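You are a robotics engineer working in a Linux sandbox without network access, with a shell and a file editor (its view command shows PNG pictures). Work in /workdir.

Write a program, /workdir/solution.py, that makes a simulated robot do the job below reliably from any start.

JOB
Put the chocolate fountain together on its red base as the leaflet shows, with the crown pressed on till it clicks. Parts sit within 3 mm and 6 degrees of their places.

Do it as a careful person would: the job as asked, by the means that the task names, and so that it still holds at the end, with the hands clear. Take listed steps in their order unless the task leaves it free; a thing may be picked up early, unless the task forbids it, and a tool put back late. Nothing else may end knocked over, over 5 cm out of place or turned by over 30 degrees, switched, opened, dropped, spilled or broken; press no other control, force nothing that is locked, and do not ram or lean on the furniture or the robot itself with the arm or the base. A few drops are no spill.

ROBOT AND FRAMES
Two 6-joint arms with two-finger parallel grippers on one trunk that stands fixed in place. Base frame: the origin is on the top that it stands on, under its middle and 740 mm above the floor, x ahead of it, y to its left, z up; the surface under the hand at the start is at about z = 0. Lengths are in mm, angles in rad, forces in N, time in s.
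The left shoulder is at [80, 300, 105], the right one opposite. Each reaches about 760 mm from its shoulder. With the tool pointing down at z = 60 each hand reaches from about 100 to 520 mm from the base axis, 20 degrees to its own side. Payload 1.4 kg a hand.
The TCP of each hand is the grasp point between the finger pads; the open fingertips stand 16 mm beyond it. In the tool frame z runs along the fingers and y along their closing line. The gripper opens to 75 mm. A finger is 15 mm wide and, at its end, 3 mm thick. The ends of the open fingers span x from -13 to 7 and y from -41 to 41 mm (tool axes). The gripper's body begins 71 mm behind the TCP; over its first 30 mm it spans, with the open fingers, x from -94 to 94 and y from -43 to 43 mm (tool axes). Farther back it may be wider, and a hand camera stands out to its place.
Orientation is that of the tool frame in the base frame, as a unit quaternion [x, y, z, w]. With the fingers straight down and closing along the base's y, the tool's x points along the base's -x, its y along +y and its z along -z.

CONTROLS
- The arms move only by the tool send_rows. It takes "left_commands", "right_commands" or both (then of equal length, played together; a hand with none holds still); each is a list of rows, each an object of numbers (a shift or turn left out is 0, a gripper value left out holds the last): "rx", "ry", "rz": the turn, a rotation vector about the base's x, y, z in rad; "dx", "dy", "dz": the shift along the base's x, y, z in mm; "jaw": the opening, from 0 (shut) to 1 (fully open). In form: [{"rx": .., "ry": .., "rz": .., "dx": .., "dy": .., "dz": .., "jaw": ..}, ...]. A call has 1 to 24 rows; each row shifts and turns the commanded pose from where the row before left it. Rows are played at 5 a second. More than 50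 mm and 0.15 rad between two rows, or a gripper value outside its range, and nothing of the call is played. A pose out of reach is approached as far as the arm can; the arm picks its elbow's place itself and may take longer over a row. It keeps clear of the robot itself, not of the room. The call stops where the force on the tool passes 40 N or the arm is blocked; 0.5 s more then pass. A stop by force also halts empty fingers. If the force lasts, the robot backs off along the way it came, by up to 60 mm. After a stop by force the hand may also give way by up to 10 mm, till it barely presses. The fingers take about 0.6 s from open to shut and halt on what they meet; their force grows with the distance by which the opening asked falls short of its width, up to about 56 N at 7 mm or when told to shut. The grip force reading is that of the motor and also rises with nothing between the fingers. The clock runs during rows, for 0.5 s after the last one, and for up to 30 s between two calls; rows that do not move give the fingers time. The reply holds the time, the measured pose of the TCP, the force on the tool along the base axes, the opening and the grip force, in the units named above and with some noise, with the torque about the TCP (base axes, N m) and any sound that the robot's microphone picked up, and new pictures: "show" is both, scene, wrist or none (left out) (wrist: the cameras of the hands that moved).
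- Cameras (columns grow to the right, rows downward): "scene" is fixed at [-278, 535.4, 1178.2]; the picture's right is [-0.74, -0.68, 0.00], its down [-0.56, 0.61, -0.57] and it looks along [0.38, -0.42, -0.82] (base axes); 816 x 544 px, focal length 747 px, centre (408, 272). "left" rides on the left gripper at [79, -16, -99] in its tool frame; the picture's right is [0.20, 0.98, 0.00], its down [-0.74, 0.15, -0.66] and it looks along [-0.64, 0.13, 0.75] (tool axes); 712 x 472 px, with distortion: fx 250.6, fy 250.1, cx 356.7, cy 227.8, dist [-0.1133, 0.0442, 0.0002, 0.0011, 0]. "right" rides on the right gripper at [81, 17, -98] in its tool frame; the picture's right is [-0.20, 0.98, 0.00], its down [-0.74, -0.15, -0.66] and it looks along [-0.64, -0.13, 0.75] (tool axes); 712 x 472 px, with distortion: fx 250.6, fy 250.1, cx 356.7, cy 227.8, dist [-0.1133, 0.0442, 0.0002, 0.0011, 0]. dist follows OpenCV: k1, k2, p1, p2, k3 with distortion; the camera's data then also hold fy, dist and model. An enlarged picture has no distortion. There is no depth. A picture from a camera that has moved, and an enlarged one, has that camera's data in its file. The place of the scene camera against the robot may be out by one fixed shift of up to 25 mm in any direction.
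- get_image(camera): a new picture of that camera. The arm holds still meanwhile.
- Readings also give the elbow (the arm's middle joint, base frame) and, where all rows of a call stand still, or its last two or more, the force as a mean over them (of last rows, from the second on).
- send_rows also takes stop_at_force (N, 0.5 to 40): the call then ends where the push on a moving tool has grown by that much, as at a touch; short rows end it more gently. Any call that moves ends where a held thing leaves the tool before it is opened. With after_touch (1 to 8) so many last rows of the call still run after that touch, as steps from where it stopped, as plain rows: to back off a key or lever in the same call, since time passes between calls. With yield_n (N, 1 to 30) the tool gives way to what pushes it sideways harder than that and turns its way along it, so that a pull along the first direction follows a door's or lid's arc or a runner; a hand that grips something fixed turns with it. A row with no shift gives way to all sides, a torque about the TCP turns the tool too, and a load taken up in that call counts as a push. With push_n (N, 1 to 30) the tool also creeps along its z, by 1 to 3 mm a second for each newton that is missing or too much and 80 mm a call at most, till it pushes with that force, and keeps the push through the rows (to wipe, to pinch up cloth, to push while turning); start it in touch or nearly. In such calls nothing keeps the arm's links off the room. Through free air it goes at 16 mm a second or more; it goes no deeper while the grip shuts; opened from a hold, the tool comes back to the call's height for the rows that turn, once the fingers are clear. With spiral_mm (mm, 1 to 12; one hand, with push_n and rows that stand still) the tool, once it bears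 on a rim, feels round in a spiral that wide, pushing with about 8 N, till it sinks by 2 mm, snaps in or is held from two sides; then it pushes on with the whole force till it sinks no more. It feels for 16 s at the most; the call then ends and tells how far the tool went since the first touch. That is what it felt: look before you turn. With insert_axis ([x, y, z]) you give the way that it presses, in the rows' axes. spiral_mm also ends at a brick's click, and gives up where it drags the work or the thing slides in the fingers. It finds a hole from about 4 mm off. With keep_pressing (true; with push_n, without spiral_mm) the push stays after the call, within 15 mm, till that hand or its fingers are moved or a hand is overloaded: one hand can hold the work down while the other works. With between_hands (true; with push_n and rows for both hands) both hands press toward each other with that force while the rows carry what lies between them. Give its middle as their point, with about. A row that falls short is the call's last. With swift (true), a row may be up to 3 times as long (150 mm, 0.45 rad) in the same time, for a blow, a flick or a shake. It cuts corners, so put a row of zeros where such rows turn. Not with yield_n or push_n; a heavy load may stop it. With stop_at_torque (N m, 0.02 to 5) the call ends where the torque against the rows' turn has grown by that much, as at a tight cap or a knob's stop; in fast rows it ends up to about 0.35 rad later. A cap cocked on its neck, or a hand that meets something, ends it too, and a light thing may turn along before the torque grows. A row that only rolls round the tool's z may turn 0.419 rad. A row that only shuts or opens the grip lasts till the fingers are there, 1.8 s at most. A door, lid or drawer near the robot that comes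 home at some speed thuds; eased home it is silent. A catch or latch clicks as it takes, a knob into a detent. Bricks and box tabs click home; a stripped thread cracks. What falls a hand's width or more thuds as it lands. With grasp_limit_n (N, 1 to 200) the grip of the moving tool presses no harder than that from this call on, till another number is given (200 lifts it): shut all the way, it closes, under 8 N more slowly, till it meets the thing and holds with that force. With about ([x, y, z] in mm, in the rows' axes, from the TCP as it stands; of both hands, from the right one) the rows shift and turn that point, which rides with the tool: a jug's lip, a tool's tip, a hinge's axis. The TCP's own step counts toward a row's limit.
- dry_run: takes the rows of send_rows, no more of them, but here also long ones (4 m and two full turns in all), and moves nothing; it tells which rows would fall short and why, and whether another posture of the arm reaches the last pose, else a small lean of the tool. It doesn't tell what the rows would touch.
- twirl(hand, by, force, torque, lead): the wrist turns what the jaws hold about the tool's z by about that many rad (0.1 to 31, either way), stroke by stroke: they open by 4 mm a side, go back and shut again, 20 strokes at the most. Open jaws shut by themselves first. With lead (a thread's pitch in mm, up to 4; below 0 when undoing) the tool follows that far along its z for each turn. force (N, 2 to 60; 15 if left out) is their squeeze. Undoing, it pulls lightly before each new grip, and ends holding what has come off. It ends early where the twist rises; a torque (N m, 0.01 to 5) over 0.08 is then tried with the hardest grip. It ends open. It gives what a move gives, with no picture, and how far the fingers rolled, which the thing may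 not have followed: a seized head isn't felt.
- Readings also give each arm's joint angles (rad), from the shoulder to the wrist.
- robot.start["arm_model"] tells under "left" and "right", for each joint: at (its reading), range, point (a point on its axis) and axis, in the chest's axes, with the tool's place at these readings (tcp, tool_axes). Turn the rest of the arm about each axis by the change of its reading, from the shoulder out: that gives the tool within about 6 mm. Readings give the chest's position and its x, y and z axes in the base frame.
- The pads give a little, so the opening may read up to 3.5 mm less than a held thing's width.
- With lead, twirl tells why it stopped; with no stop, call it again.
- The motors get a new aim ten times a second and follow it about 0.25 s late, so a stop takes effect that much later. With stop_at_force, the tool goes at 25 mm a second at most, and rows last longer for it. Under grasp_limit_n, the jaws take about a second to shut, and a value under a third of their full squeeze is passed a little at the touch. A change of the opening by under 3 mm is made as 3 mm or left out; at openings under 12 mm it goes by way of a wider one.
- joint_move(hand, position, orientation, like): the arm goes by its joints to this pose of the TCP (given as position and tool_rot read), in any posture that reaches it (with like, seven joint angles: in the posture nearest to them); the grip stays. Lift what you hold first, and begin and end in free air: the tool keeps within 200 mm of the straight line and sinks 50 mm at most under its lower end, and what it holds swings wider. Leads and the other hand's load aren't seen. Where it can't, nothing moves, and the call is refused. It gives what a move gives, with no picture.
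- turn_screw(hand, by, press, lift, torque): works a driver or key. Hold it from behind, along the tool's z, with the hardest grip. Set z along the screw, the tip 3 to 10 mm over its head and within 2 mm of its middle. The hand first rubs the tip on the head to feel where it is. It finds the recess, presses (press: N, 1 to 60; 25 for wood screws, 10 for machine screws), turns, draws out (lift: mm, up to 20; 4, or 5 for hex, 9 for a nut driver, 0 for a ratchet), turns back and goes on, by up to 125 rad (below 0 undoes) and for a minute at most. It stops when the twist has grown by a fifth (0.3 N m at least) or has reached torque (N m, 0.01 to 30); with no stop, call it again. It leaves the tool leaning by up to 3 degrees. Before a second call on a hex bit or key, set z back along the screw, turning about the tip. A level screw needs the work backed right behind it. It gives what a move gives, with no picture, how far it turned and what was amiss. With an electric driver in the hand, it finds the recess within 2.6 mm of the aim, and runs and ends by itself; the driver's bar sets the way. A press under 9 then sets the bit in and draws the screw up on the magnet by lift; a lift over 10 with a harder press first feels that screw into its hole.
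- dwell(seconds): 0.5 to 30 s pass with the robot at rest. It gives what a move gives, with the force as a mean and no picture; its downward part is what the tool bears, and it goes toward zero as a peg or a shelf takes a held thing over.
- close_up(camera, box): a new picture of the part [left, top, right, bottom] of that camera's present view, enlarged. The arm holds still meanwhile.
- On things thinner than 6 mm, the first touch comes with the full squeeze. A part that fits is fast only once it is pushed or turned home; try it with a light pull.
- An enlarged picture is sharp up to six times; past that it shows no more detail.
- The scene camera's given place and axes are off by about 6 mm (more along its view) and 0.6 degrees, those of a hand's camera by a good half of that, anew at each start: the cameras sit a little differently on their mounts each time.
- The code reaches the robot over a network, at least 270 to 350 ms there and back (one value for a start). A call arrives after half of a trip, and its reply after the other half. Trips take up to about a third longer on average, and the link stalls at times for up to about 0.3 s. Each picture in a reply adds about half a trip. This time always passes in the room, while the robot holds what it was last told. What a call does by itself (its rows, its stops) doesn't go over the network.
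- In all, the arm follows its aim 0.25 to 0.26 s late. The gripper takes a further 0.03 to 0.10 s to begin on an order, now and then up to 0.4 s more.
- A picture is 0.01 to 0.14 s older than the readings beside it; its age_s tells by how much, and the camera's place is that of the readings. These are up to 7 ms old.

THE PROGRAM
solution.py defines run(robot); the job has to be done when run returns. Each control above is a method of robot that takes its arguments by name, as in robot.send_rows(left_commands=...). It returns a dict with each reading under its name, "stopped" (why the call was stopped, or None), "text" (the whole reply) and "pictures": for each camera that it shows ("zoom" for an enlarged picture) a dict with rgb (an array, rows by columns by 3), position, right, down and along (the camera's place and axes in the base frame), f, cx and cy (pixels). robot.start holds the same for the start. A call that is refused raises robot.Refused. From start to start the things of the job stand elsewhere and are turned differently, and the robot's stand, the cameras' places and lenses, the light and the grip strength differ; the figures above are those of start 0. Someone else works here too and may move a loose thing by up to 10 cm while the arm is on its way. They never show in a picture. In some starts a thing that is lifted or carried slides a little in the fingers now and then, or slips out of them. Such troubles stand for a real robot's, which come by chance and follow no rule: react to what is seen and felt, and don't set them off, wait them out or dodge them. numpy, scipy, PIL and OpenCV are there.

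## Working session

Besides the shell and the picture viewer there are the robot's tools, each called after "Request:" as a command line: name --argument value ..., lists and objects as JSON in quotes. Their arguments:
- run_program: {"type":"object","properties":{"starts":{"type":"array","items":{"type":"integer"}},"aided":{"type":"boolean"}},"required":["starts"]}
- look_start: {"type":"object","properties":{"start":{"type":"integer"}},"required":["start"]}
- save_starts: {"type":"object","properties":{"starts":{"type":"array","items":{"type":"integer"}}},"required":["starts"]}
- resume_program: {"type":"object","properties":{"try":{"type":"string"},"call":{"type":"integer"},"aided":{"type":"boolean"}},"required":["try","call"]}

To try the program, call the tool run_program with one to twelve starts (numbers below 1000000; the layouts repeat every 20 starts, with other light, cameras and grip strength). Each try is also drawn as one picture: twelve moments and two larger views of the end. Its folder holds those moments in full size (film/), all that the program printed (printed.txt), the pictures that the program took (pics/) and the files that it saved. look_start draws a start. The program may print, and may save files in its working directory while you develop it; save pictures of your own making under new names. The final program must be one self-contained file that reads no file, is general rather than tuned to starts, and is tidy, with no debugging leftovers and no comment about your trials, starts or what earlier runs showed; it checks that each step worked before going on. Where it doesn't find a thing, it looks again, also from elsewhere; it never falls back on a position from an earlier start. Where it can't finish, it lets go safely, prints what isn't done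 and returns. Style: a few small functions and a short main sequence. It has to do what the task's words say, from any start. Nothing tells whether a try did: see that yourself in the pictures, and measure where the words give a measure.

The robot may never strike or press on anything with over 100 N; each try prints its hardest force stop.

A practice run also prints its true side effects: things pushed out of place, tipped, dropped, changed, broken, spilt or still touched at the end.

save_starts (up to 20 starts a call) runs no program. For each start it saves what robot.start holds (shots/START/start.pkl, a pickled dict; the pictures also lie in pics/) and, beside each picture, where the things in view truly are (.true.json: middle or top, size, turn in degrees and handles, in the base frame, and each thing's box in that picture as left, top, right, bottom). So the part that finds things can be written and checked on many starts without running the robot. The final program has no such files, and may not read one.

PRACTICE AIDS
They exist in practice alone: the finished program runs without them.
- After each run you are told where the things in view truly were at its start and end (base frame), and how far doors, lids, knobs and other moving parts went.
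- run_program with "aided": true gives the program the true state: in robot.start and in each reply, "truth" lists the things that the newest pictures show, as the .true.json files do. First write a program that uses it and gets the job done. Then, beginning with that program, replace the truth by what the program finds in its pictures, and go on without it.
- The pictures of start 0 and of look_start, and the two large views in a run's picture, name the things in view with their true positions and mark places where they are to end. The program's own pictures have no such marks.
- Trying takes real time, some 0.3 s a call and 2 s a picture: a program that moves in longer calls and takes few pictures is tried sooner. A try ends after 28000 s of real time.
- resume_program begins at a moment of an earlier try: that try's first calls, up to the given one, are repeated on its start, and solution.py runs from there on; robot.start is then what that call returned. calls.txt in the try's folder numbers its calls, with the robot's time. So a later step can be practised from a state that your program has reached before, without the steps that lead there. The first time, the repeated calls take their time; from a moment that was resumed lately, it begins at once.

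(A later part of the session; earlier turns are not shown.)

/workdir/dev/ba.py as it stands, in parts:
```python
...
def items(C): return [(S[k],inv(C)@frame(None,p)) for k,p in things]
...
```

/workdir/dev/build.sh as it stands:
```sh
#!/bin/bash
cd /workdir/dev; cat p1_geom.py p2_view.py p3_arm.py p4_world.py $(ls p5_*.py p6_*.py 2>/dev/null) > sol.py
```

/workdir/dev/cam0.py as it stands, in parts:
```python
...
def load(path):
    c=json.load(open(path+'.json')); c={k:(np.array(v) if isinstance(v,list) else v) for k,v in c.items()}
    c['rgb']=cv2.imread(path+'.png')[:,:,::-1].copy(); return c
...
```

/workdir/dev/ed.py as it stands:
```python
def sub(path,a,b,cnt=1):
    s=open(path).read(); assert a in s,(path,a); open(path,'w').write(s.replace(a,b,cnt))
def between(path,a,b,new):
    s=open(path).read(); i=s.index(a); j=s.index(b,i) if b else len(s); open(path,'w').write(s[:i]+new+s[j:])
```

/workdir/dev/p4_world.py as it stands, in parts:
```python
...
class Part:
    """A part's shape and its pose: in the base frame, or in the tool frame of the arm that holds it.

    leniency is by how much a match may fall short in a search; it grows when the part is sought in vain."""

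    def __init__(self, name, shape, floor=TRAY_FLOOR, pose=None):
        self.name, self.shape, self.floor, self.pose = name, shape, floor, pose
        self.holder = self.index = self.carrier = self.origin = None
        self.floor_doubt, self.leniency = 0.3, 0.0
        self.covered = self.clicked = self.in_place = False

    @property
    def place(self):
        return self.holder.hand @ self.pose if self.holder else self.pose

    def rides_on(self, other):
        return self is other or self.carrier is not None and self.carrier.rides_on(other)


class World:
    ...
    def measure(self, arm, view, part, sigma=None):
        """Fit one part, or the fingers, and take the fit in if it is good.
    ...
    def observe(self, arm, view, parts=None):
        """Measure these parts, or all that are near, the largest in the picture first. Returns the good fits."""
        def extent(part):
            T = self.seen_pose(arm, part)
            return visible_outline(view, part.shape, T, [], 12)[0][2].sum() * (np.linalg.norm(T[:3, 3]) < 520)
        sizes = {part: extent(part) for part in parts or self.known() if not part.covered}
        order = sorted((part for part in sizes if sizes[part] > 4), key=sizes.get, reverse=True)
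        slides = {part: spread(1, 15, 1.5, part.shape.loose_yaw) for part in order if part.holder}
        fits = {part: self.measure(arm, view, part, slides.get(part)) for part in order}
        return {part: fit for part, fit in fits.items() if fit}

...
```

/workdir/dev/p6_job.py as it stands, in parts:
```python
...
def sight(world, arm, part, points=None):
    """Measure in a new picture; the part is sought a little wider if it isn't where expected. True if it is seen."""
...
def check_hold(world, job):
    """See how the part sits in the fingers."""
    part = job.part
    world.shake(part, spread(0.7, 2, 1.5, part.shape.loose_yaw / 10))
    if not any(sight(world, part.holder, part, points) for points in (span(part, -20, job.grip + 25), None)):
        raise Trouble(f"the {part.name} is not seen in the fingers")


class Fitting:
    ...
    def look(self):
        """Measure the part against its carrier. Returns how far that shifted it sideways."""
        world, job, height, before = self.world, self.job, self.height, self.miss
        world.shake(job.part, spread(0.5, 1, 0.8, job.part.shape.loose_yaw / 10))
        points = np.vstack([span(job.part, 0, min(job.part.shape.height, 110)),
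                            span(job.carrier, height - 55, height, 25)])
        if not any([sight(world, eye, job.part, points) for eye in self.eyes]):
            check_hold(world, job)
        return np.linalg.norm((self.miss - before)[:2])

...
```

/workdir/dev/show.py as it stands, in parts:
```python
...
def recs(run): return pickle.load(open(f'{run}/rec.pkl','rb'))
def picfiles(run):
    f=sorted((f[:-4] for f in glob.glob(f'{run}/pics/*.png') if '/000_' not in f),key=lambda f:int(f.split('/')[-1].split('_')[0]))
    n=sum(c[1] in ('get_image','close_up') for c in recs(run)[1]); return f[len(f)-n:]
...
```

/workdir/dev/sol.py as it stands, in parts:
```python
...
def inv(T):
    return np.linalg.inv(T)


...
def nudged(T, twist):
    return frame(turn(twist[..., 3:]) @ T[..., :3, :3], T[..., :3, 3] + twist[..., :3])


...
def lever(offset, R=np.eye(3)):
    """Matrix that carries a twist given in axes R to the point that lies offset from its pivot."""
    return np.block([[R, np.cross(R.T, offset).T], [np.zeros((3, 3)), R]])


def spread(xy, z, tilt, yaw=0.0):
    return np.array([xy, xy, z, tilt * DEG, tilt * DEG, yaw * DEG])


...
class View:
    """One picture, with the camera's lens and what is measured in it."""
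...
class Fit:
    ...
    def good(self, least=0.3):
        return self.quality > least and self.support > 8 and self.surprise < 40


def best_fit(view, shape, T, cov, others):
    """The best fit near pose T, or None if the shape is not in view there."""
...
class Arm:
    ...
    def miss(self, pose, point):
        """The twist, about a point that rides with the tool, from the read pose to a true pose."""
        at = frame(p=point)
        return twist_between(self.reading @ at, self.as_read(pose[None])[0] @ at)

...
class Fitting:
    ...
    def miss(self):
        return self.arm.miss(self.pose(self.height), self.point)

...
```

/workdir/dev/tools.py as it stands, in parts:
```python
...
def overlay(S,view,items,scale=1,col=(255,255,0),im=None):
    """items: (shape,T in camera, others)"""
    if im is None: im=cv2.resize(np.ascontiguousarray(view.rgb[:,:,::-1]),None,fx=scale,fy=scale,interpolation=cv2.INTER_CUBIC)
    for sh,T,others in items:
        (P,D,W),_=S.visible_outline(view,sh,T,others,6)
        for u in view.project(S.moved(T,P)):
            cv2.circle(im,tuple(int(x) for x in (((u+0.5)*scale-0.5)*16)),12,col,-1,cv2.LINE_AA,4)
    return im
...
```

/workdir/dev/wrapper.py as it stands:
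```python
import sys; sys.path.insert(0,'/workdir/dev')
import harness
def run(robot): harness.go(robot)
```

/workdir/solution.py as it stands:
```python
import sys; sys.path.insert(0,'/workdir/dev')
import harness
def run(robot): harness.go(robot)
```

```bash
cd /workdir/dev; cat show.py; cat cam0.py; grep -n "crown" ../runs/026_start705/log.txt | tail -50 | cut -c1-190
```

```text
from tools import *
import sol as S, cam0
def recs(run): return pickle.load(open(f'{run}/rec.pkl','rb'))
def picfiles(run):
    f=sorted((f[:-4] for f in glob.glob(f'{run}/pics/*.png') if '/000_' not in f),key=lambda f:int(f.split('/')[-1].split('_')[0]))
    n=sum(c[1] in ('get_image','close_up') for c in recs(run)[1]); return f[len(f)-n:]
def show(run,pics,out='/workdir/pics/dbg.png',cols=3,scale=0.85,only=None):
    R,_=recs(run); files=picfiles(run); ims=[]; off=max([r['pic'] for r in R]+[0])-len(files) if False else 0
    for p in pics:
        v=S.View(cam0.load(files[p-1])); im=np.ascontiguousarray(v.rgb[:,:,::-1]).copy()
        for r in R:
            if r['pic']==p and (not only or only in r['name']):
                f=r['fit']; ok=f and f.quality
                overlay(S,v,[(r['shape'],f.pose if ok else r['T0'],r['others'])],1,(255,255,0) if ok and f.good() else (0,0,255),im)
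        cv2.putText(im,str(p),(5,460),0,0.8,(0,255,255),2); ims.append(im)
    mont(ims,out,cols,scale)
if __name__=='__main__':
    a=sys.argv; show(glob.glob('/workdir/runs/'+a[1]+'*')[0],[int(x) for x in a[2].split(',')],cols=int(a[3]) if len(a)>3 else 3,scale=float(a[4]) if len(a)>4 else 0.8)
import numpy as np, cv2, json, pickle
from scipy.spatial.transform import Rotation as Rot
np.set_printoptions(precision=2,suppress=True,linewidth=200)
def load(path):
    c=json.load(open(path+'.json')); c={k:(np.array(v) if isinstance(v,list) else v) for k,v in c.items()}
    c['rgb']=cv2.imread(path+'.png')[:,:,::-1].copy(); return c
def axes(c): return Rot.from_matrix(np.column_stack([c['right'],c['down'],c['along']])).as_matrix()
def proj(c,P,w=np.zeros(3),t=np.zeros(3)):
    q=(P-c['position']-t)@(Rot.from_rotvec(w).as_matrix()@axes(c))
    x=q[...,:2]/q[...,2:]
    if 'dist' in c:
        k1,k2,p1,p2,k3=c['dist']; r2=(x**2).sum(-1,keepdims=True); a,b=x[...,:1],x[...,1:]
        x=x*(1+k1*r2+k2*r2**2)+np.concatenate([2*p1*a*b+p2*(r2+2*a*a),p1*(r2+2*b*b)+2*p2*a*b],-1)
    return x*[c['f'],c.get('fy',c['f'])]+[c['cx'],c['cy']]
def rectify(c,o,ex,ey,xr,yr,s,grid=10,w=np.zeros(3),t=np.zeros(3)):
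    X,Y=np.meshgrid(np.arange(xr[0],xr[1],1/s),np.arange(yr[1],yr[0],-1/s))
    uv=proj(c,o+X[...,None]*ex+Y[...,None]*ey,w,t).astype(np.float32)
    im=cv2.remap(c['rgb'][:,:,::-1],uv[...,0],uv[...,1],cv2.INTER_CUBIC)
    g=im.copy()
    for x in range(int(np.ceil(xr[0]/grid))*grid,xr[1],grid):
        u=int((x-xr[0])*s); cv2.line(g,(u,0),(u,2000),(0,255,255) if x else (0,0,255),1); cv2.putText(g,str(x),(u+1,10),0,0.33,(255,0,255),1); cv2.putText(im,str(x),(u+1,10),0,0.33,(255,0,255),1)
    for y in range(int(np.ceil(yr[0]/grid))*grid,yr[1],grid):
        v=int((yr[1]-y)*s); cv2.line(g,(0,v),(2000,v),(0,255,255) if y else (0,0,255),1); cv2.putText(g,str(y),(0,v-1),0,0.33,(255,0,255),1); cv2.putText(im,str(y),(0,v-1),0,0.33,(255,0,255),1)
    return cv2.addWeighted(im,0.6,g,0.4,0)
9:[16]     fit p3 l crown q0.47 n50 t0.80 s3 sh1.00 ok d [-4.3 -8.2  9.5  3.  -0.8  0. ] sd [37.2 33.4 14.2] at [245.2 534.   14.5]
10:[16]     fit p3 l crown q0.17 n16 t0.84 s0 sh1.00 BAD d [-3.1 -3.3  2.6 -0.8 -0.8  0.2] sd [37.  34.2 17.8] at [358.4 539.8   7.6]
11:[16]     fit p3 l crown q0.22 n14 t0.70 s9 sh1.00 BAD d [ 37.9 -29.8 -34.3   0.6   4.7   1. ] sd [37.6 34.9 22.5] at [525.6  56.8 -29.3]
12:[16]     fit p3 l crown q0.46 n49 t0.80 s11 sh1.00 ok d [-89.7  27.    9.7   3.2  -0.5   2. ] sd [36.8 34.  16.3] at [245.  533.9  14.7]
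54:[20]     fit p7 l crown q0.69 n334 t0.74 s1 sh1.00 ok d [ -5.  -11.3   0.4   0.1   0.1   0.2] sd [18.6 16.3  2.5] at [241.8 522.1   5.4]
55:[20]     fit p7 l crown q0.69 n334 t0.74 s1 sh1.00 ok d [ 0.  -0.   0.4  0.1  0.1  0.1] sd [18.5 16.3  2.5] at [241.8 522.1   5.4]
56:[20] FOUND crown [242.3 522.    5. ]
320:[165]     fit p44 r crown q0.38 n37 t0.94 s2 sh1.00 ok d [-1.  -0.8  1.8  0.1 -0.1 -0. ] sd [3.6 2.9 1.8] at [238.8 524.1   6.8]
883:[619]     fit p129 l crown q0.85 n32 t0.00 s6 sh0.14 ok d [ 0.4 -0.3  2.4  0.2  0.  -0.2] sd [2.  1.6 1.2] at [238.5 525.8   7.5]
972:[682] plan crown left [ 52.   51.8 -33.2] [238.2 526.    5.2]
976:[695]     fit p144 l crown q0.49 n101 t0.83 s1 sh1.00 ok d [-0.1  2.8  0.2  0.3 -0.   0.3] sd [3.9 3.3 3.2] at [235.7 527.3   5.4]
977:[698]     fit p145 l crown q0.70 n451 t0.82 s8 sh1.00 ok d [-0.   1.1 -0.1  0.7 -0.1 -0.1] sd [2.2 1.6 1.4] at [236.8 526.8   5.1]
978:[701]     fit p146 l crown q0.77 n463 t0.99 s2 sh1.00 ok d [-0.4 -0.1 -0.3  0.3 -0.1 -0. ] sd [2.  1.6 1. ] at [236.9 526.3   4.9]
980:[706] TAKE crown 52.0 [21.7 -0.  30.2] [ 0.4 -0.4]
981:[709]     fit p147 l crown* q0.73 n365 t0.99 s0 sh0.93 ok d [ 0.7  0.5  0.4  0.3 -0.2 -0. ] sd [1.9 1.7 2.3] at [238.7 528.   45.7]
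982:[709]     fit p147 l crown* q0.73 n372 t0.99 s0 sh0.93 ok d [ 0.7  0.5  0.4  0.3 -0.2 -0. ] sd [ 2.1  2.  15.2] at [238.7 528.1  45.7]
985:[718]     fit p148 l crown* q0.68 n345 t1.00 s0 sh0.93 ok d [ 0.4 -0.  -0.1 -0.  -0.  -0. ] sd [1.4 0.7 2.1] at [304.5 159.  310.5]
986:[718]     fit p148 l crown* q0.69 n344 t1.00 s0 sh0.93 ok d [ 0.4 -0.  -0.1 -0.  -0.  -0. ] sd [ 2.1  1.3 15.1] at [304.5 159.  310.5]
997:[727]     fit p149 r crown* q0.43 n27 t1.00 s0 sh0.86 ok d [ 0.8  0.2  0.   0.2 -0.  -0. ] sd [2.1 1.8 1.7] at [292.3 149.1 291.9]
998:[727]     fit p149 r crown* q0.41 n19 t1.00 s0 sh0.81 ok d [ 1.4  0.4  0.   0.4 -0.   0. ] sd [ 2.4  2.1 16.9] at [292.5 149.6 291.9]
999:[728]     fit p150 l crown* q0.62 n290 t1.00 s0 sh0.93 ok d [ 0.2  0.  -0.1  0.   0.  -0. ] sd [1.2 0.5 1.2] at [291.9 148.5 291.8]
1000:[728]     fit p150 l crown* q0.62 n293 t1.00 s0 sh0.93 ok d [ 0.2  0.  -0.1  0.   0.  -0. ] sd [ 1.5  1.2 15. ] at [291.9 148.5 291.8]
1004:[729]     fit p151 r crown* q0.65 n161 t1.00 s0 sh0.86 ok d [ 0.1 -0.1  0.2 -0.   0.1  0. ] sd [1.9 0.7 0.5] at [291.9 148.6 292.6]
1005:[729]     fit p151 r crown* q0.69 n127 t1.00 s0 sh0.82 ok d [ 0.1 -0.1  0.2 -0.1  0.5  0. ] sd [ 2.2  1.3 16.8] at [291.9 148.5 292.5]
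1016:[736]     fit p153 l crown* q0.60 n284 t1.00 s0 sh0.93 ok d [ 0.2 -0.  -0.1 -0.   0.  -0. ] sd [1.1 0.5 1.1] at [290.3 149.9 269.2]
1017:[736]     fit p153 l crown* q0.60 n289 t1.00 s0 sh0.93 ok d [ 0.2 -0.  -0.1 -0.   0.  -0. ] sd [ 1.5  1.1 15. ] at [290.3 149.9 269.2]
1023:[737]     fit p154 r crown* q0.74 n130 t1.00 s1 sh0.81 ok d [-0.5 -0.5 -0.2 -0.   0.   0. ] sd [1.9 0.7 0.6] at [289.9 149.1 268.8]
1024:[737]     fit p154 r crown* q0.74 n130 t1.00 s0 sh0.81 ok d [-0.5 -0.6 -0.3 -0.   0.2  0. ] sd [ 2.2  1.3 16.8] at [289.9 149.  268.8]
1038:[747]     fit p155 l crown* q0.60 n287 t0.99 s0 sh0.93 ok d [-0.1  0.   0.   0.  -0.  -0. ] sd [1.1 0.5 1.1] at [289.9 149.8 254.8]
1039:[747]     fit p155 l crown* q0.60 n286 t0.98 s0 sh0.93 ok d [-0.1  0.   0.   0.1 -0.  -0. ] sd [ 1.5  1.1 15. ] at [289.9 149.8 254.9]
1043:[748]     fit p156 r crown* q0.61 n171 t1.00 s2 sh0.63 ok d [-0.2 -0.6  0.1 -0.1  0.1  0. ] sd [1.9 0.7 0.6] at [290.6 149.7 255. ]
1044:[748]     fit p156 r crown* q0.62 n174 t1.00 s0 sh0.63 ok d [-0.4 -0.6  0.1 -0.2  0.3  0. ] sd [ 2.2  1.3 16.8] at [290.5 149.5 255. ]
1064:[763]     fit p157 r crown q0.69 n339 t1.00 s0 sh1.00 ok d [-0.1 -0.2  0.5 -0.   0.7  0. ] sd [1.9 0.7 3.1] at [290.9 149.5 248.9]
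1068:[764]     fit p158 l crown q0.73 n404 t1.00 s2 sh1.00 ok d [-0.5  0.8  0.2 -0.1  0.2  0.2] sd [1.6 0.9 1.3] at [290.8 150.5 249.1]
1070:[764] LEFT crown True rel [  0.   -0.1 175.5] tilt [ 0. -0.] world [290.6 150.  248.9] [0.5 0.6]
```

```bash
cd /workdir/dev; cat > t_705b.py <<'E'
from show import *
ok='/workdir/runs/026_start705'; R,_=recs(ok); files=picfiles(ok)
bad=S.View(cam0.load('/workdir/runs/025_start705/pics/801_right')); good=S.View(cam0.load(files[148]))
print(files[148], good.given[:3,3], bad.given[:3,3])
D=S.inv(bad.given)@good.given
rs=[r for r in R if r['pic']==149]
for r in rs:
    others=[(s,D@T) for s,T in r['others']]; T=D@r['T0']
    f=S.best_fit(bad,r['shape'],T,r['cov'],others)
    if f and f.quality: print(r['name'],'q%.2f n%.0f s%.0f sh%.2f'%(f.quality,f.support,f.surprise,f.share),(S.inv(T)@f.pose)[:3,3])
    else: print(r['name'],None)
ims=[]
im=np.ascontiguousarray(bad.rgb[:,:,::-1]).copy()
overlay(S,bad,[(r['shape'],D@r['T0'],[(s,D@T) for s,T in r['others']]) for r in rs],1,(255,255,0),im)
im2=np.ascontiguousarray(good.rgb[:,:,::-1]).copy()
overlay(S,good,[(r['shape'],r['T0'],r['others']) for r in rs],1,(255,255,0),im2)
cv2.imwrite('/workdir/pics/dbg.png',np.hstack([im,im2]))
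E
python3 t_705b.py; sed -n 775,835p ../runs/025_start705/calls.txt | awk '{printf "%s:%s ", $1, $4}'; echo; ls ../runs/025_start705/pics | grep png | awk -F_ '$1>740 && $1<860'
```

```text
/workdir/runs/026_start705/pics/786_right [161.9 -67.2 295.9] [163.8 -67.5 295.4]
basin q0.59 n48 s0 sh0.28 [0.79 1.22 1.38]
tower q0.39 n18 s0 sh0.28 [ 0.09 -0.33 -0.53]
middle tier q0.49 n40 s3 sh0.66 [ 0.29 -3.34 -1.61]
large tier q0.64 n29 s3 sh0.36 [-2.07 -0.22 -0.6 ]
small tier q0.49 n41 s2 sh0.77 [-0.71 -1.08 -0.51]
second sleeve None
first sleeve None
crown q0.44 n27 s0 sh0.86 [-0.6  -0.21 -0.34]
crown q0.54 n59 s17 sh0.97 [ -0.61  -0.37 -49.15]
base None
775:dry_run 776:send_rows 777:dwell 778:get_image 779:dry_run 780:send_rows 781:dwell 782:get_image 783:dry_run 784:send_rows 785:dry_run 786:send_rows 787:dwell 788:get_image 789:dry_run 790:send_rows 791:dwell 792:get_image 793:dry_run 794:send_rows 795:dry_run 796:dry_run 797:send_rows 798:dwell 799:get_image 800:dry_run 801:send_rows 802:dwell 803:get_image 804:dry_run 805:send_rows 806:dwell 807:get_image 808:dry_run 809:send_rows 810:dry_run 811:send_rows 812:dwell 813:get_image 814:dry_run 815:send_rows 816:dwell 817:get_image 818:dry_run 819:send_rows 820:dwell 821:get_image 822:dry_run 823:send_rows 824:dry_run 825:send_rows 826:dwell 827:get_image 828:dry_run 829:send_rows 830:dwell 831:get_image 832:dry_run 833:dry_run 834:send_rows 835:dwell 
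744_zoom.png
745_zoom.png
757_zoom.png
758_zoom.png
772_left.png
775_zoom.png
778_zoom.png
783_zoom.png
792_zoom.png
801_right.png
802_zoom.png
803_zoom.png
837_left.png
841_left.png
847_right.png
851_right.png
858_left.png
```

```bash
cd /workdir/dev; grep -l MARK ../runs/*/log.txt | tr '\n' ' '; echo; cat t_mark.py; cat t_wide.py; cat w_slide.py
```

```text
../runs/018_start301/log.txt ../runs/018_start304/log.txt ../runs/018_start305/log.txt ../runs/018_start307/log.txt ../runs/018_start308/log.txt ../runs/018_start309/log.txt ../runs/018_start311/log.txt ../runs/018_start312/log.txt ../runs/018_start315/log.txt ../runs/018_start316/log.txt ../runs/018_start317/log.txt ../runs/018_start319/log.txt 
import glob,re,sys,numpy as np,collections
np.set_printoptions(precision=2,suppress=True,linewidth=200)
KEY=dict(basin='basin',auger='auger',tower='tower',crown='crown')|{'large tier':'large','middle tier':'middle','small tier':'small','first sleeve':'sleeve1','second sleeve':'sleeve'}
D=collections.defaultdict(list); worst={}
for f in sorted(glob.glob(f'../runs/{sys.argv[1]}_start*/log.txt')):
    last={}
    for l in open(f):
        if ' MARK ' in l:
            tag,name,side,yaw,o=eval(l.split('MARK ',1)[1])
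            for who in ('basin','tower',KEY[name]):
                if who in o: D[name,tag,'own' if who==KEY[name] else who].append(o[who])
            if tag=='left': last.update(o)
    print(f.split('/')[2],' '.join(f"{k} {np.hypot(*v[:2]):.1f}" for k,v in last.items()))
for name in ['basin','auger','tower','large tier','first sleeve','middle tier','second sleeve','small tier','crown']:
    for who in ('own','tower'):
        s=''
        for tag in ('threaded','near','sunk','centred','left'):
            v=np.array(D.get((name,tag,who),[]))
            if len(v): s+=f" | {tag} {v[:,0].mean():+.1f}±{v[:,0].std():.1f},{v[:,1].mean():+.1f}±{v[:,1].std():.1f}"
        if s: print(f'{name:13s} {who:5s}',s)
import pickle, glob, sys, numpy as np, os, time
sys.path.insert(0,'/workdir/dev')
import sol as S, cam0, show
np.set_printoptions(precision=1,suppress=True,linewidth=200)
out=[]
for run in sorted(sum((glob.glob('/workdir/runs/'+p) for p in sys.argv[2:]),[])):
    R,C=show.recs(run); files=show.picfiles(run); done=set()
    for r in R:
        f=r['fit']
        if not r['held'] or not f or (r['pic'],r['name']) in done or r['name'] not in ('tower','auger'): continue
        done.add((r['pic'],r['name']))
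        v=S.View(cam0.load(files[r['pic']-1])); T=r['T0']; shape=getattr(S,r['name'].upper())
        root=S.lever(np.zeros(3),T[:3,:3])*S.spread(1,15,1.5,shape.loose_yaw)
        t=time.process_time()
        g=S.best_fit(v,shape,T,r['cov']+root@root.T,r['others']); t=time.process_time()-t
        if g is None or not g.quality: continue
        own=np.linalg.norm(T[:3,3])<190; dz=(S.inv(T)@g.pose)[2,3]; d0=(S.inv(T)@f.pose)[2,3]
        out.append((run,r['pic'],r['name'],own,f.quality,g.quality,d0,dz,f.support,g.support,t))
        if g.quality>f.quality+0.03 and abs(dz-d0)>2: print(run[-12:],r['name'],'own' if own else 'side','pic',r['pic'],'q %.2f -> %.2f'%(f.quality,g.quality),'n %.0f -> %.0f'%(f.support,g.support),'dz %.1f -> %.1f'%(d0,dz),flush=True)
pickle.dump(out,open(sys.argv[1],'wb')); print(len(out),np.mean([o[-1] for o in out]))
import sys; sys.path.insert(0,'/workdir/dev')
import harness; from harness import S, np
MODE='thread'
def main(robot):
    W,jobs,_=harness.restore('/workdir/runs/020_start501/snap_2.pkl',robot)
    grip=S.gripping; state={}
    S.gripping=lambda job,foot,yaw,dip: grip(job,foot+state.get('up',0)*S.UP,yaw,dip)
    take=S.take
    def take2(W,job,g):
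        state['up']=state['size']; take(W,job,g); state['up']=0
    S.take=take2
    def lie(job):
        if state.pop('armed',0): job.part.pose=S.raised(job.part.pose,state['size']); harness.say('PRINT LIE',job.part.name)
    if MODE=='carry':
        ch=S.check_hold
        def ch2(W,job): ch(W,job); lie(job)
        S.check_hold=ch2
    else:
        th=S.Fitting.thread
        def th2(F,*a): lie(F.job); th(F,*a)
        S.Fitting.thread=th2
    for job,size in zip(jobs[1:3],(18.4,25)):
        state.update(armed=1,size=size); print(job.part.name,S.assemble(W,job))
def run(robot): harness.go(robot,main)
```

```bash
cd /workdir/dev; cat > t_own.py <<'E'
import glob,re,collections
tot=collections.Counter(); miss=collections.Counter()
for f in sorted(glob.glob('../runs/02[0346]_*/log.txt')):
    side=None; block=[]
    for l in open(f):
        m=re.search(r'\] plan (.*) (left|right) ',l)
        if m: name,side=m.group(1),m.group(2)[0]
        m=re.search(r'fit p(\d+) (.) (.*)\* (.*?) (ok|BAD)',l)
        if m: block.append((m.group(1),m.group(2),m.group(5),m.group(4)))
        elif re.search(r'\]   look ',l):
            pics=sorted({int(b[0]) for b in block})[-2:]
            own=any(b[2]=='ok' for b in block if b[1]==side and int(b[0]) in pics); oth=any(b[2]=='ok' for b in block if b[1]!=side and int(b[0]) in pics)
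            tot[name]+=1
            if not own: miss[name,'own']+=1; print(f[8:20],l[:6],name,[b for b in block if int(b[0]) in pics][:4])
            if not oth: miss[name,'other']+=1
            block=[]
        elif 'HOLD' in l or 'TAKE' in l: block=[]
print(tot); print(miss)
E
python3 t_own.py | tail -30 | cut -c1-260
```

```text
020_start507 [161]  auger [('46', 'r', 'BAD', 'q0.29 n58 t0.94 s1 sh0.76'), ('46', 'r', 'BAD', 'q0.28 n53 t0.93 s3 sh0.76'), ('46', 'r', 'BAD', 'q0.29 n58 t0.94 s1 sh0.76'), ('46', 'r', 'BAD', 'q0.28 n54 t0.93 s0 sh0.76')]
Counter({'tower': 236, 'first sleeve': 154, 'second sleeve': 148, 'small tier': 140, 'crown': 136, 'basin': 130, 'large tier': 129, 'middle tier': 129, 'auger': 116})
Counter({('tower', 'other'): 10, ('auger', 'own'): 1})
```

```bash
cd /workdir/dev; python3 t_mark.py 018; grep -h "^\[[0-9]*\] LEFT" ../runs/02[346]_*/log.txt | awk '{$1="";print}' | python3 -c "
import sys,re,collections,numpy as np
np.set_printoptions(precision=2,suppress=True)
D=collections.defaultdict(list)
for l in sys.stdin:
    m=re.match(r' LEFT (.*) True rel \[(.*?)\] tilt \[(.*?)\] world \[(.*?)\] \[(.*?)\]',l)
    if m: D[m.group(1)].append(np.r_[[float(x) for g in (2,3,5) for x in m.group(g).split()]])
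for k,v in D.items(): v=np.array(v); print(k,len(v),v.mean(0),v.std(0))
"
```

```text
018_start301 basin 1.0 auger 0.0 tower 1.9 large 1.9 sleeve1 2.3 middle 1.9 sleeve 1.9 small 1.0 crown 1.9
018_start304 basin 1.0 auger 0.0 tower 2.3 large 2.0 sleeve1 2.0 middle 2.0 sleeve 2.3 small 1.4 crown 2.3
018_start305 basin 1.0 auger 0.0 tower 1.0 large 1.0 sleeve1 0.0 middle 1.0 sleeve 1.0 small 1.4 crown 1.0
018_start307 basin 1.0 auger 0.0 tower 1.9 large 1.0 sleeve1 1.0 middle 1.0 sleeve 1.9 small 1.4 crown 1.9
018_start308 basin 1.0 auger 0.0 tower 1.4 large 1.4 sleeve1 2.0 middle 2.3 sleeve 2.3 small 2.3 crown 1.4
018_start309 basin 1.1 auger 0.0 tower 1.4 large 1.4 sleeve1 0.0 middle 1.1 sleeve 1.4 small 1.4 crown 1.4
018_start311 basin 0.9 auger 0.0 tower 0.9 large 1.4 sleeve1 2.0 middle 0.9 sleeve 0.9 small 2.2 crown 0.9
018_start312 basin 1.4 auger 0.0 tower 0.9 large 1.4 sleeve1 2.0 middle 0.9 sleeve 2.2 small 1.4 crown 0.9
018_start315 basin 1.0 auger 0.0 tower 1.0 large 1.4 sleeve1 1.4 middle 1.0 sleeve 1.4 small 1.0 crown 1.0
018_start316 basin 0.9 auger 0.0 tower 0.9 large 0.9 sleeve1 2.2 middle 2.0 sleeve 0.9 small 2.0 crown 0.9
018_start317 basin 0.9 auger 0.0 tower 2.0 large 2.2 sleeve1 1.4 middle 2.0 sleeve 0.9 small 2.2 crown 2.0
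018_start319 basin 1.0 auger 0.0 tower 2.0 large 2.0 sleeve1 2.0 middle 2.2 sleeve 2.0 small 2.2 crown 2.0
basin         own    | threaded +0.1±0.6,+0.1±0.8 | near +0.2±0.7,+0.2±0.7 | sunk +0.2±0.7,+0.1±0.5 | centred +0.4±0.7,-0.1±0.6 | left +0.3±0.7,-0.0±0.6
auger         own    | threaded -0.5±0.5,+0.1±0.6 | near -0.5±0.5,+0.0±0.6 | sunk -0.3±0.5,+0.1±0.5 | centred -0.2±0.4,+0.1±0.4 | left +0.0±0.0,+0.0±0.0
tower         own    | threaded -1.4±0.7,-0.2±0.8 | near -1.4±0.7,-0.2±0.8 | sunk -0.7±0.8,-0.4±0.7 | centred -0.9±0.8,-0.6±0.9 | left -0.5±0.6,-0.4±0.8
large tier    own    | threaded -1.1±1.2,+0.1±1.2 | near -1.2±1.2,-0.4±1.1 | sunk -1.2±1.6,-0.4±1.3 | centred -1.3±1.2,-0.5±1.6 | left -1.0±1.1,-0.3±1.2
large tier    tower  | threaded -0.7±0.7,-0.3±0.9 | near -1.0±1.1,-0.5±0.9 | sunk -0.7±1.2,-0.5±1.0 | centred -0.7±1.0,-0.5±0.9 | left -0.6±0.9,-0.3±0.8
first sleeve  own    | sunk -0.4±1.6,-0.3±1.1 | centred -1.3±1.5,-0.2±1.2 | left -1.1±1.3,-0.4±1.1
first sleeve  tower  | threaded -0.7±1.0,-0.5±0.9 | near -0.7±1.0,-0.3±1.1 | sunk -0.2±1.2,-0.4±0.9 | centred -0.7±1.3,-0.1±1.0 | left -0.3±1.0,-0.2±0.7
middle tier   own    | threaded -0.9±1.6,+0.1±1.1 | near -0.9±1.4,-0.3±1.4 | sunk -0.1±2.5,-0.3±1.2 | centred -0.9±1.4,-0.5±1.3 | left -0.6±1.3,-0.4±1.0
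middle tier   tower  | threaded -0.5±1.1,-0.4±0.6 | near -0.5±1.1,-0.5±0.8 | sunk +0.0±1.7,-0.3±0.8 | centred -0.5±1.3,-0.4±0.9 | left -0.4±1.0,-0.3±0.6
second sleeve own    | threaded -1.3±1.2,-0.9±1.5 | near -1.3±1.5,-0.4±1.5 | sunk -0.3±2.5,-0.4±1.4 | centred -1.5±1.3,-0.3±1.4 | left -0.8±1.2,-0.6±1.0
second sleeve tower  | threaded -0.7±1.0,-0.6±0.9 | near -0.7±1.1,-0.3±1.0 | sunk -0.3±2.0,-0.4±0.9 | centred -1.0±1.1,-0.4±0.8 | left -0.5±0.9,-0.3±0.7
small tier    own    | threaded +0.2±1.0,-0.6±1.6 | near +0.4±1.1,-0.4±1.6 | sunk +1.4±1.9,-0.4±1.5 | centred +0.1±0.8,-0.3±1.7 | left +0.3±0.7,-0.5±1.5
small tier    tower  | threaded +0.1±0.7,-0.5±1.3 | near -0.0±0.5,-0.5±1.1 | sunk +0.6±1.3,-0.4±1.0 | centred +0.1±0.6,-0.3±1.1 | left +0.2±0.6,-0.5±1.1
crown         own    | threaded -0.2±2.2,-0.3±1.6 | near -0.3±2.1,-0.2±1.7 | sunk +2.9±1.9,-0.4±1.5 | centred -4.1±2.2,-0.3±1.3 | left -0.6±0.9,-0.3±1.1
crown         tower  | threaded -0.0±1.0,-0.4±1.2 | near -0.0±1.0,-0.2±1.3 | sunk +1.6±1.4,-0.5±1.2 | centred -2.4±1.1,-0.2±1.2 | left -0.6±0.9,-0.3±1.1
basin 25 [-0.   -0.02 69.41  0.03 -0.13  0.18  0.13] [0.23 0.23 0.2  0.08 0.08 0.13 0.1 ]
auger 25 [-0.04 -0.19 90.33 -0.03  0.04  0.14 -0.08] [0.21 0.26 0.14 0.13 0.09 0.14 0.1 ]
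tower 25 [-0.26 -0.06 73.95  0.1  -0.08  0.14  0.03] [0.36 0.5  0.18 0.1  0.11 0.12 0.1 ]
large tier 25 [-0.15  0.14 47.01  0.04  0.02  0.17 -0.05] [0.32 0.36 0.17 0.08 0.13 0.13 0.19]
first sleeve 25 [-0.22 -0.01 80.8  -0.13  0.08  0.3  -0.3 ] [0.42 0.4  0.19 0.33 0.48 0.4  0.43]
middle tier 25 [ 0.04  0.02 93.01  0.03 -0.02  0.22 -0.13] [0.41 0.36 0.19 0.08 0.09 0.15 0.23]
second sleeve 25 [ -0.15  -0.11 126.96  -0.04   0.06   0.03  -0.37] [0.3  0.26 0.29 0.39 0.35 0.47 0.33]
small tier 25 [ -0.14  -0.02 139.14   0.12   0.02   0.2    0.12] [0.37 0.36 0.25 0.16 0.09 0.16 0.15]
crown 25 [  0.05  -0.06 175.39   0.11   0.04   0.24   0.27] [0.3  0.55 0.27 0.13 0.09 0.21 0.18]
```

```bash
cd /workdir/dev; python3 - <<'E'
from ed import sub
sub('p4_world.py',"""        slides = {part: spread(1, 15, 1.5, part.shape.loose_yaw) for part in order if part.holder}
        fits = {part: self.measure(arm, view, part, slides.get(part)) for part in order}
""","""        fits = {part: self.measure(arm, view, part, part.slide) for part in order}
""")
sub('p4_world.py',"""    def rides_on(self, other):""","""    @property
    def slide(self):
        \"\"\"About how far it may slide in the fingers and still be held; None if it isn't held.\"\"\"
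        return self.holder and spread(1, min(15, self.shape.height / 7), 1.5, self.shape.loose_yaw)

    def rides_on(self, other):""")
sub('p6_job.py',"""        if not any([sight(world, eye, job.part, points) for eye in self.eyes]):
            check_hold(world, job)
""","""        seen = {eye: sight(world, eye, job.part, points) for eye in self.eyes}
        if not seen[self.arm]:
            check_hold(world, job)
""")
E
bash build.sh; cat >> t_705b.py <<'E'
r=[r for r in rs if r['name']=='crown'][0]; others=[(s,D@T) for s,T in r['others']]; T=D@r['T0']
for name,sig in (('old',S.spread(1,15,1.5,0.1)),('new',S.spread(1,30/7,1.5,0.1)),('fallback',S.spread(6,8,5,0.1))):
    res=[]
    for k in range(12):
        T1=S.nudged(T,np.r_[np.random.default_rng(k).normal(size=3)*1.5,0,0,0])
        root=S.lever(np.zeros(3),T[:3,:3])*sig; cov=r['cov']+root@root.T; cov[:3,:3]+=T[:3,:3]@np.diag(sig[:3]/2)**2@T[:3,:3].T
        f=S.best_fit(bad,r['shape'],T1,cov,others); res.append(round((S.inv(T)@f.pose)[2,3]))
    print(name,res)
E
python3 t_705b.py | tail -3; cp wrapper.py ../solution.py
```

```text
old [-49, -49, -49, -49, -49, 0, -52, -49, 0, -52, 0, -49]
new [0, 0, 0, 0, 0, 0, -1, 0, -1, -1, 0, 0]
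fallback [0, 0, 0, 0, 0, 0, 0, 0, 0, 0, 0, 0]
```

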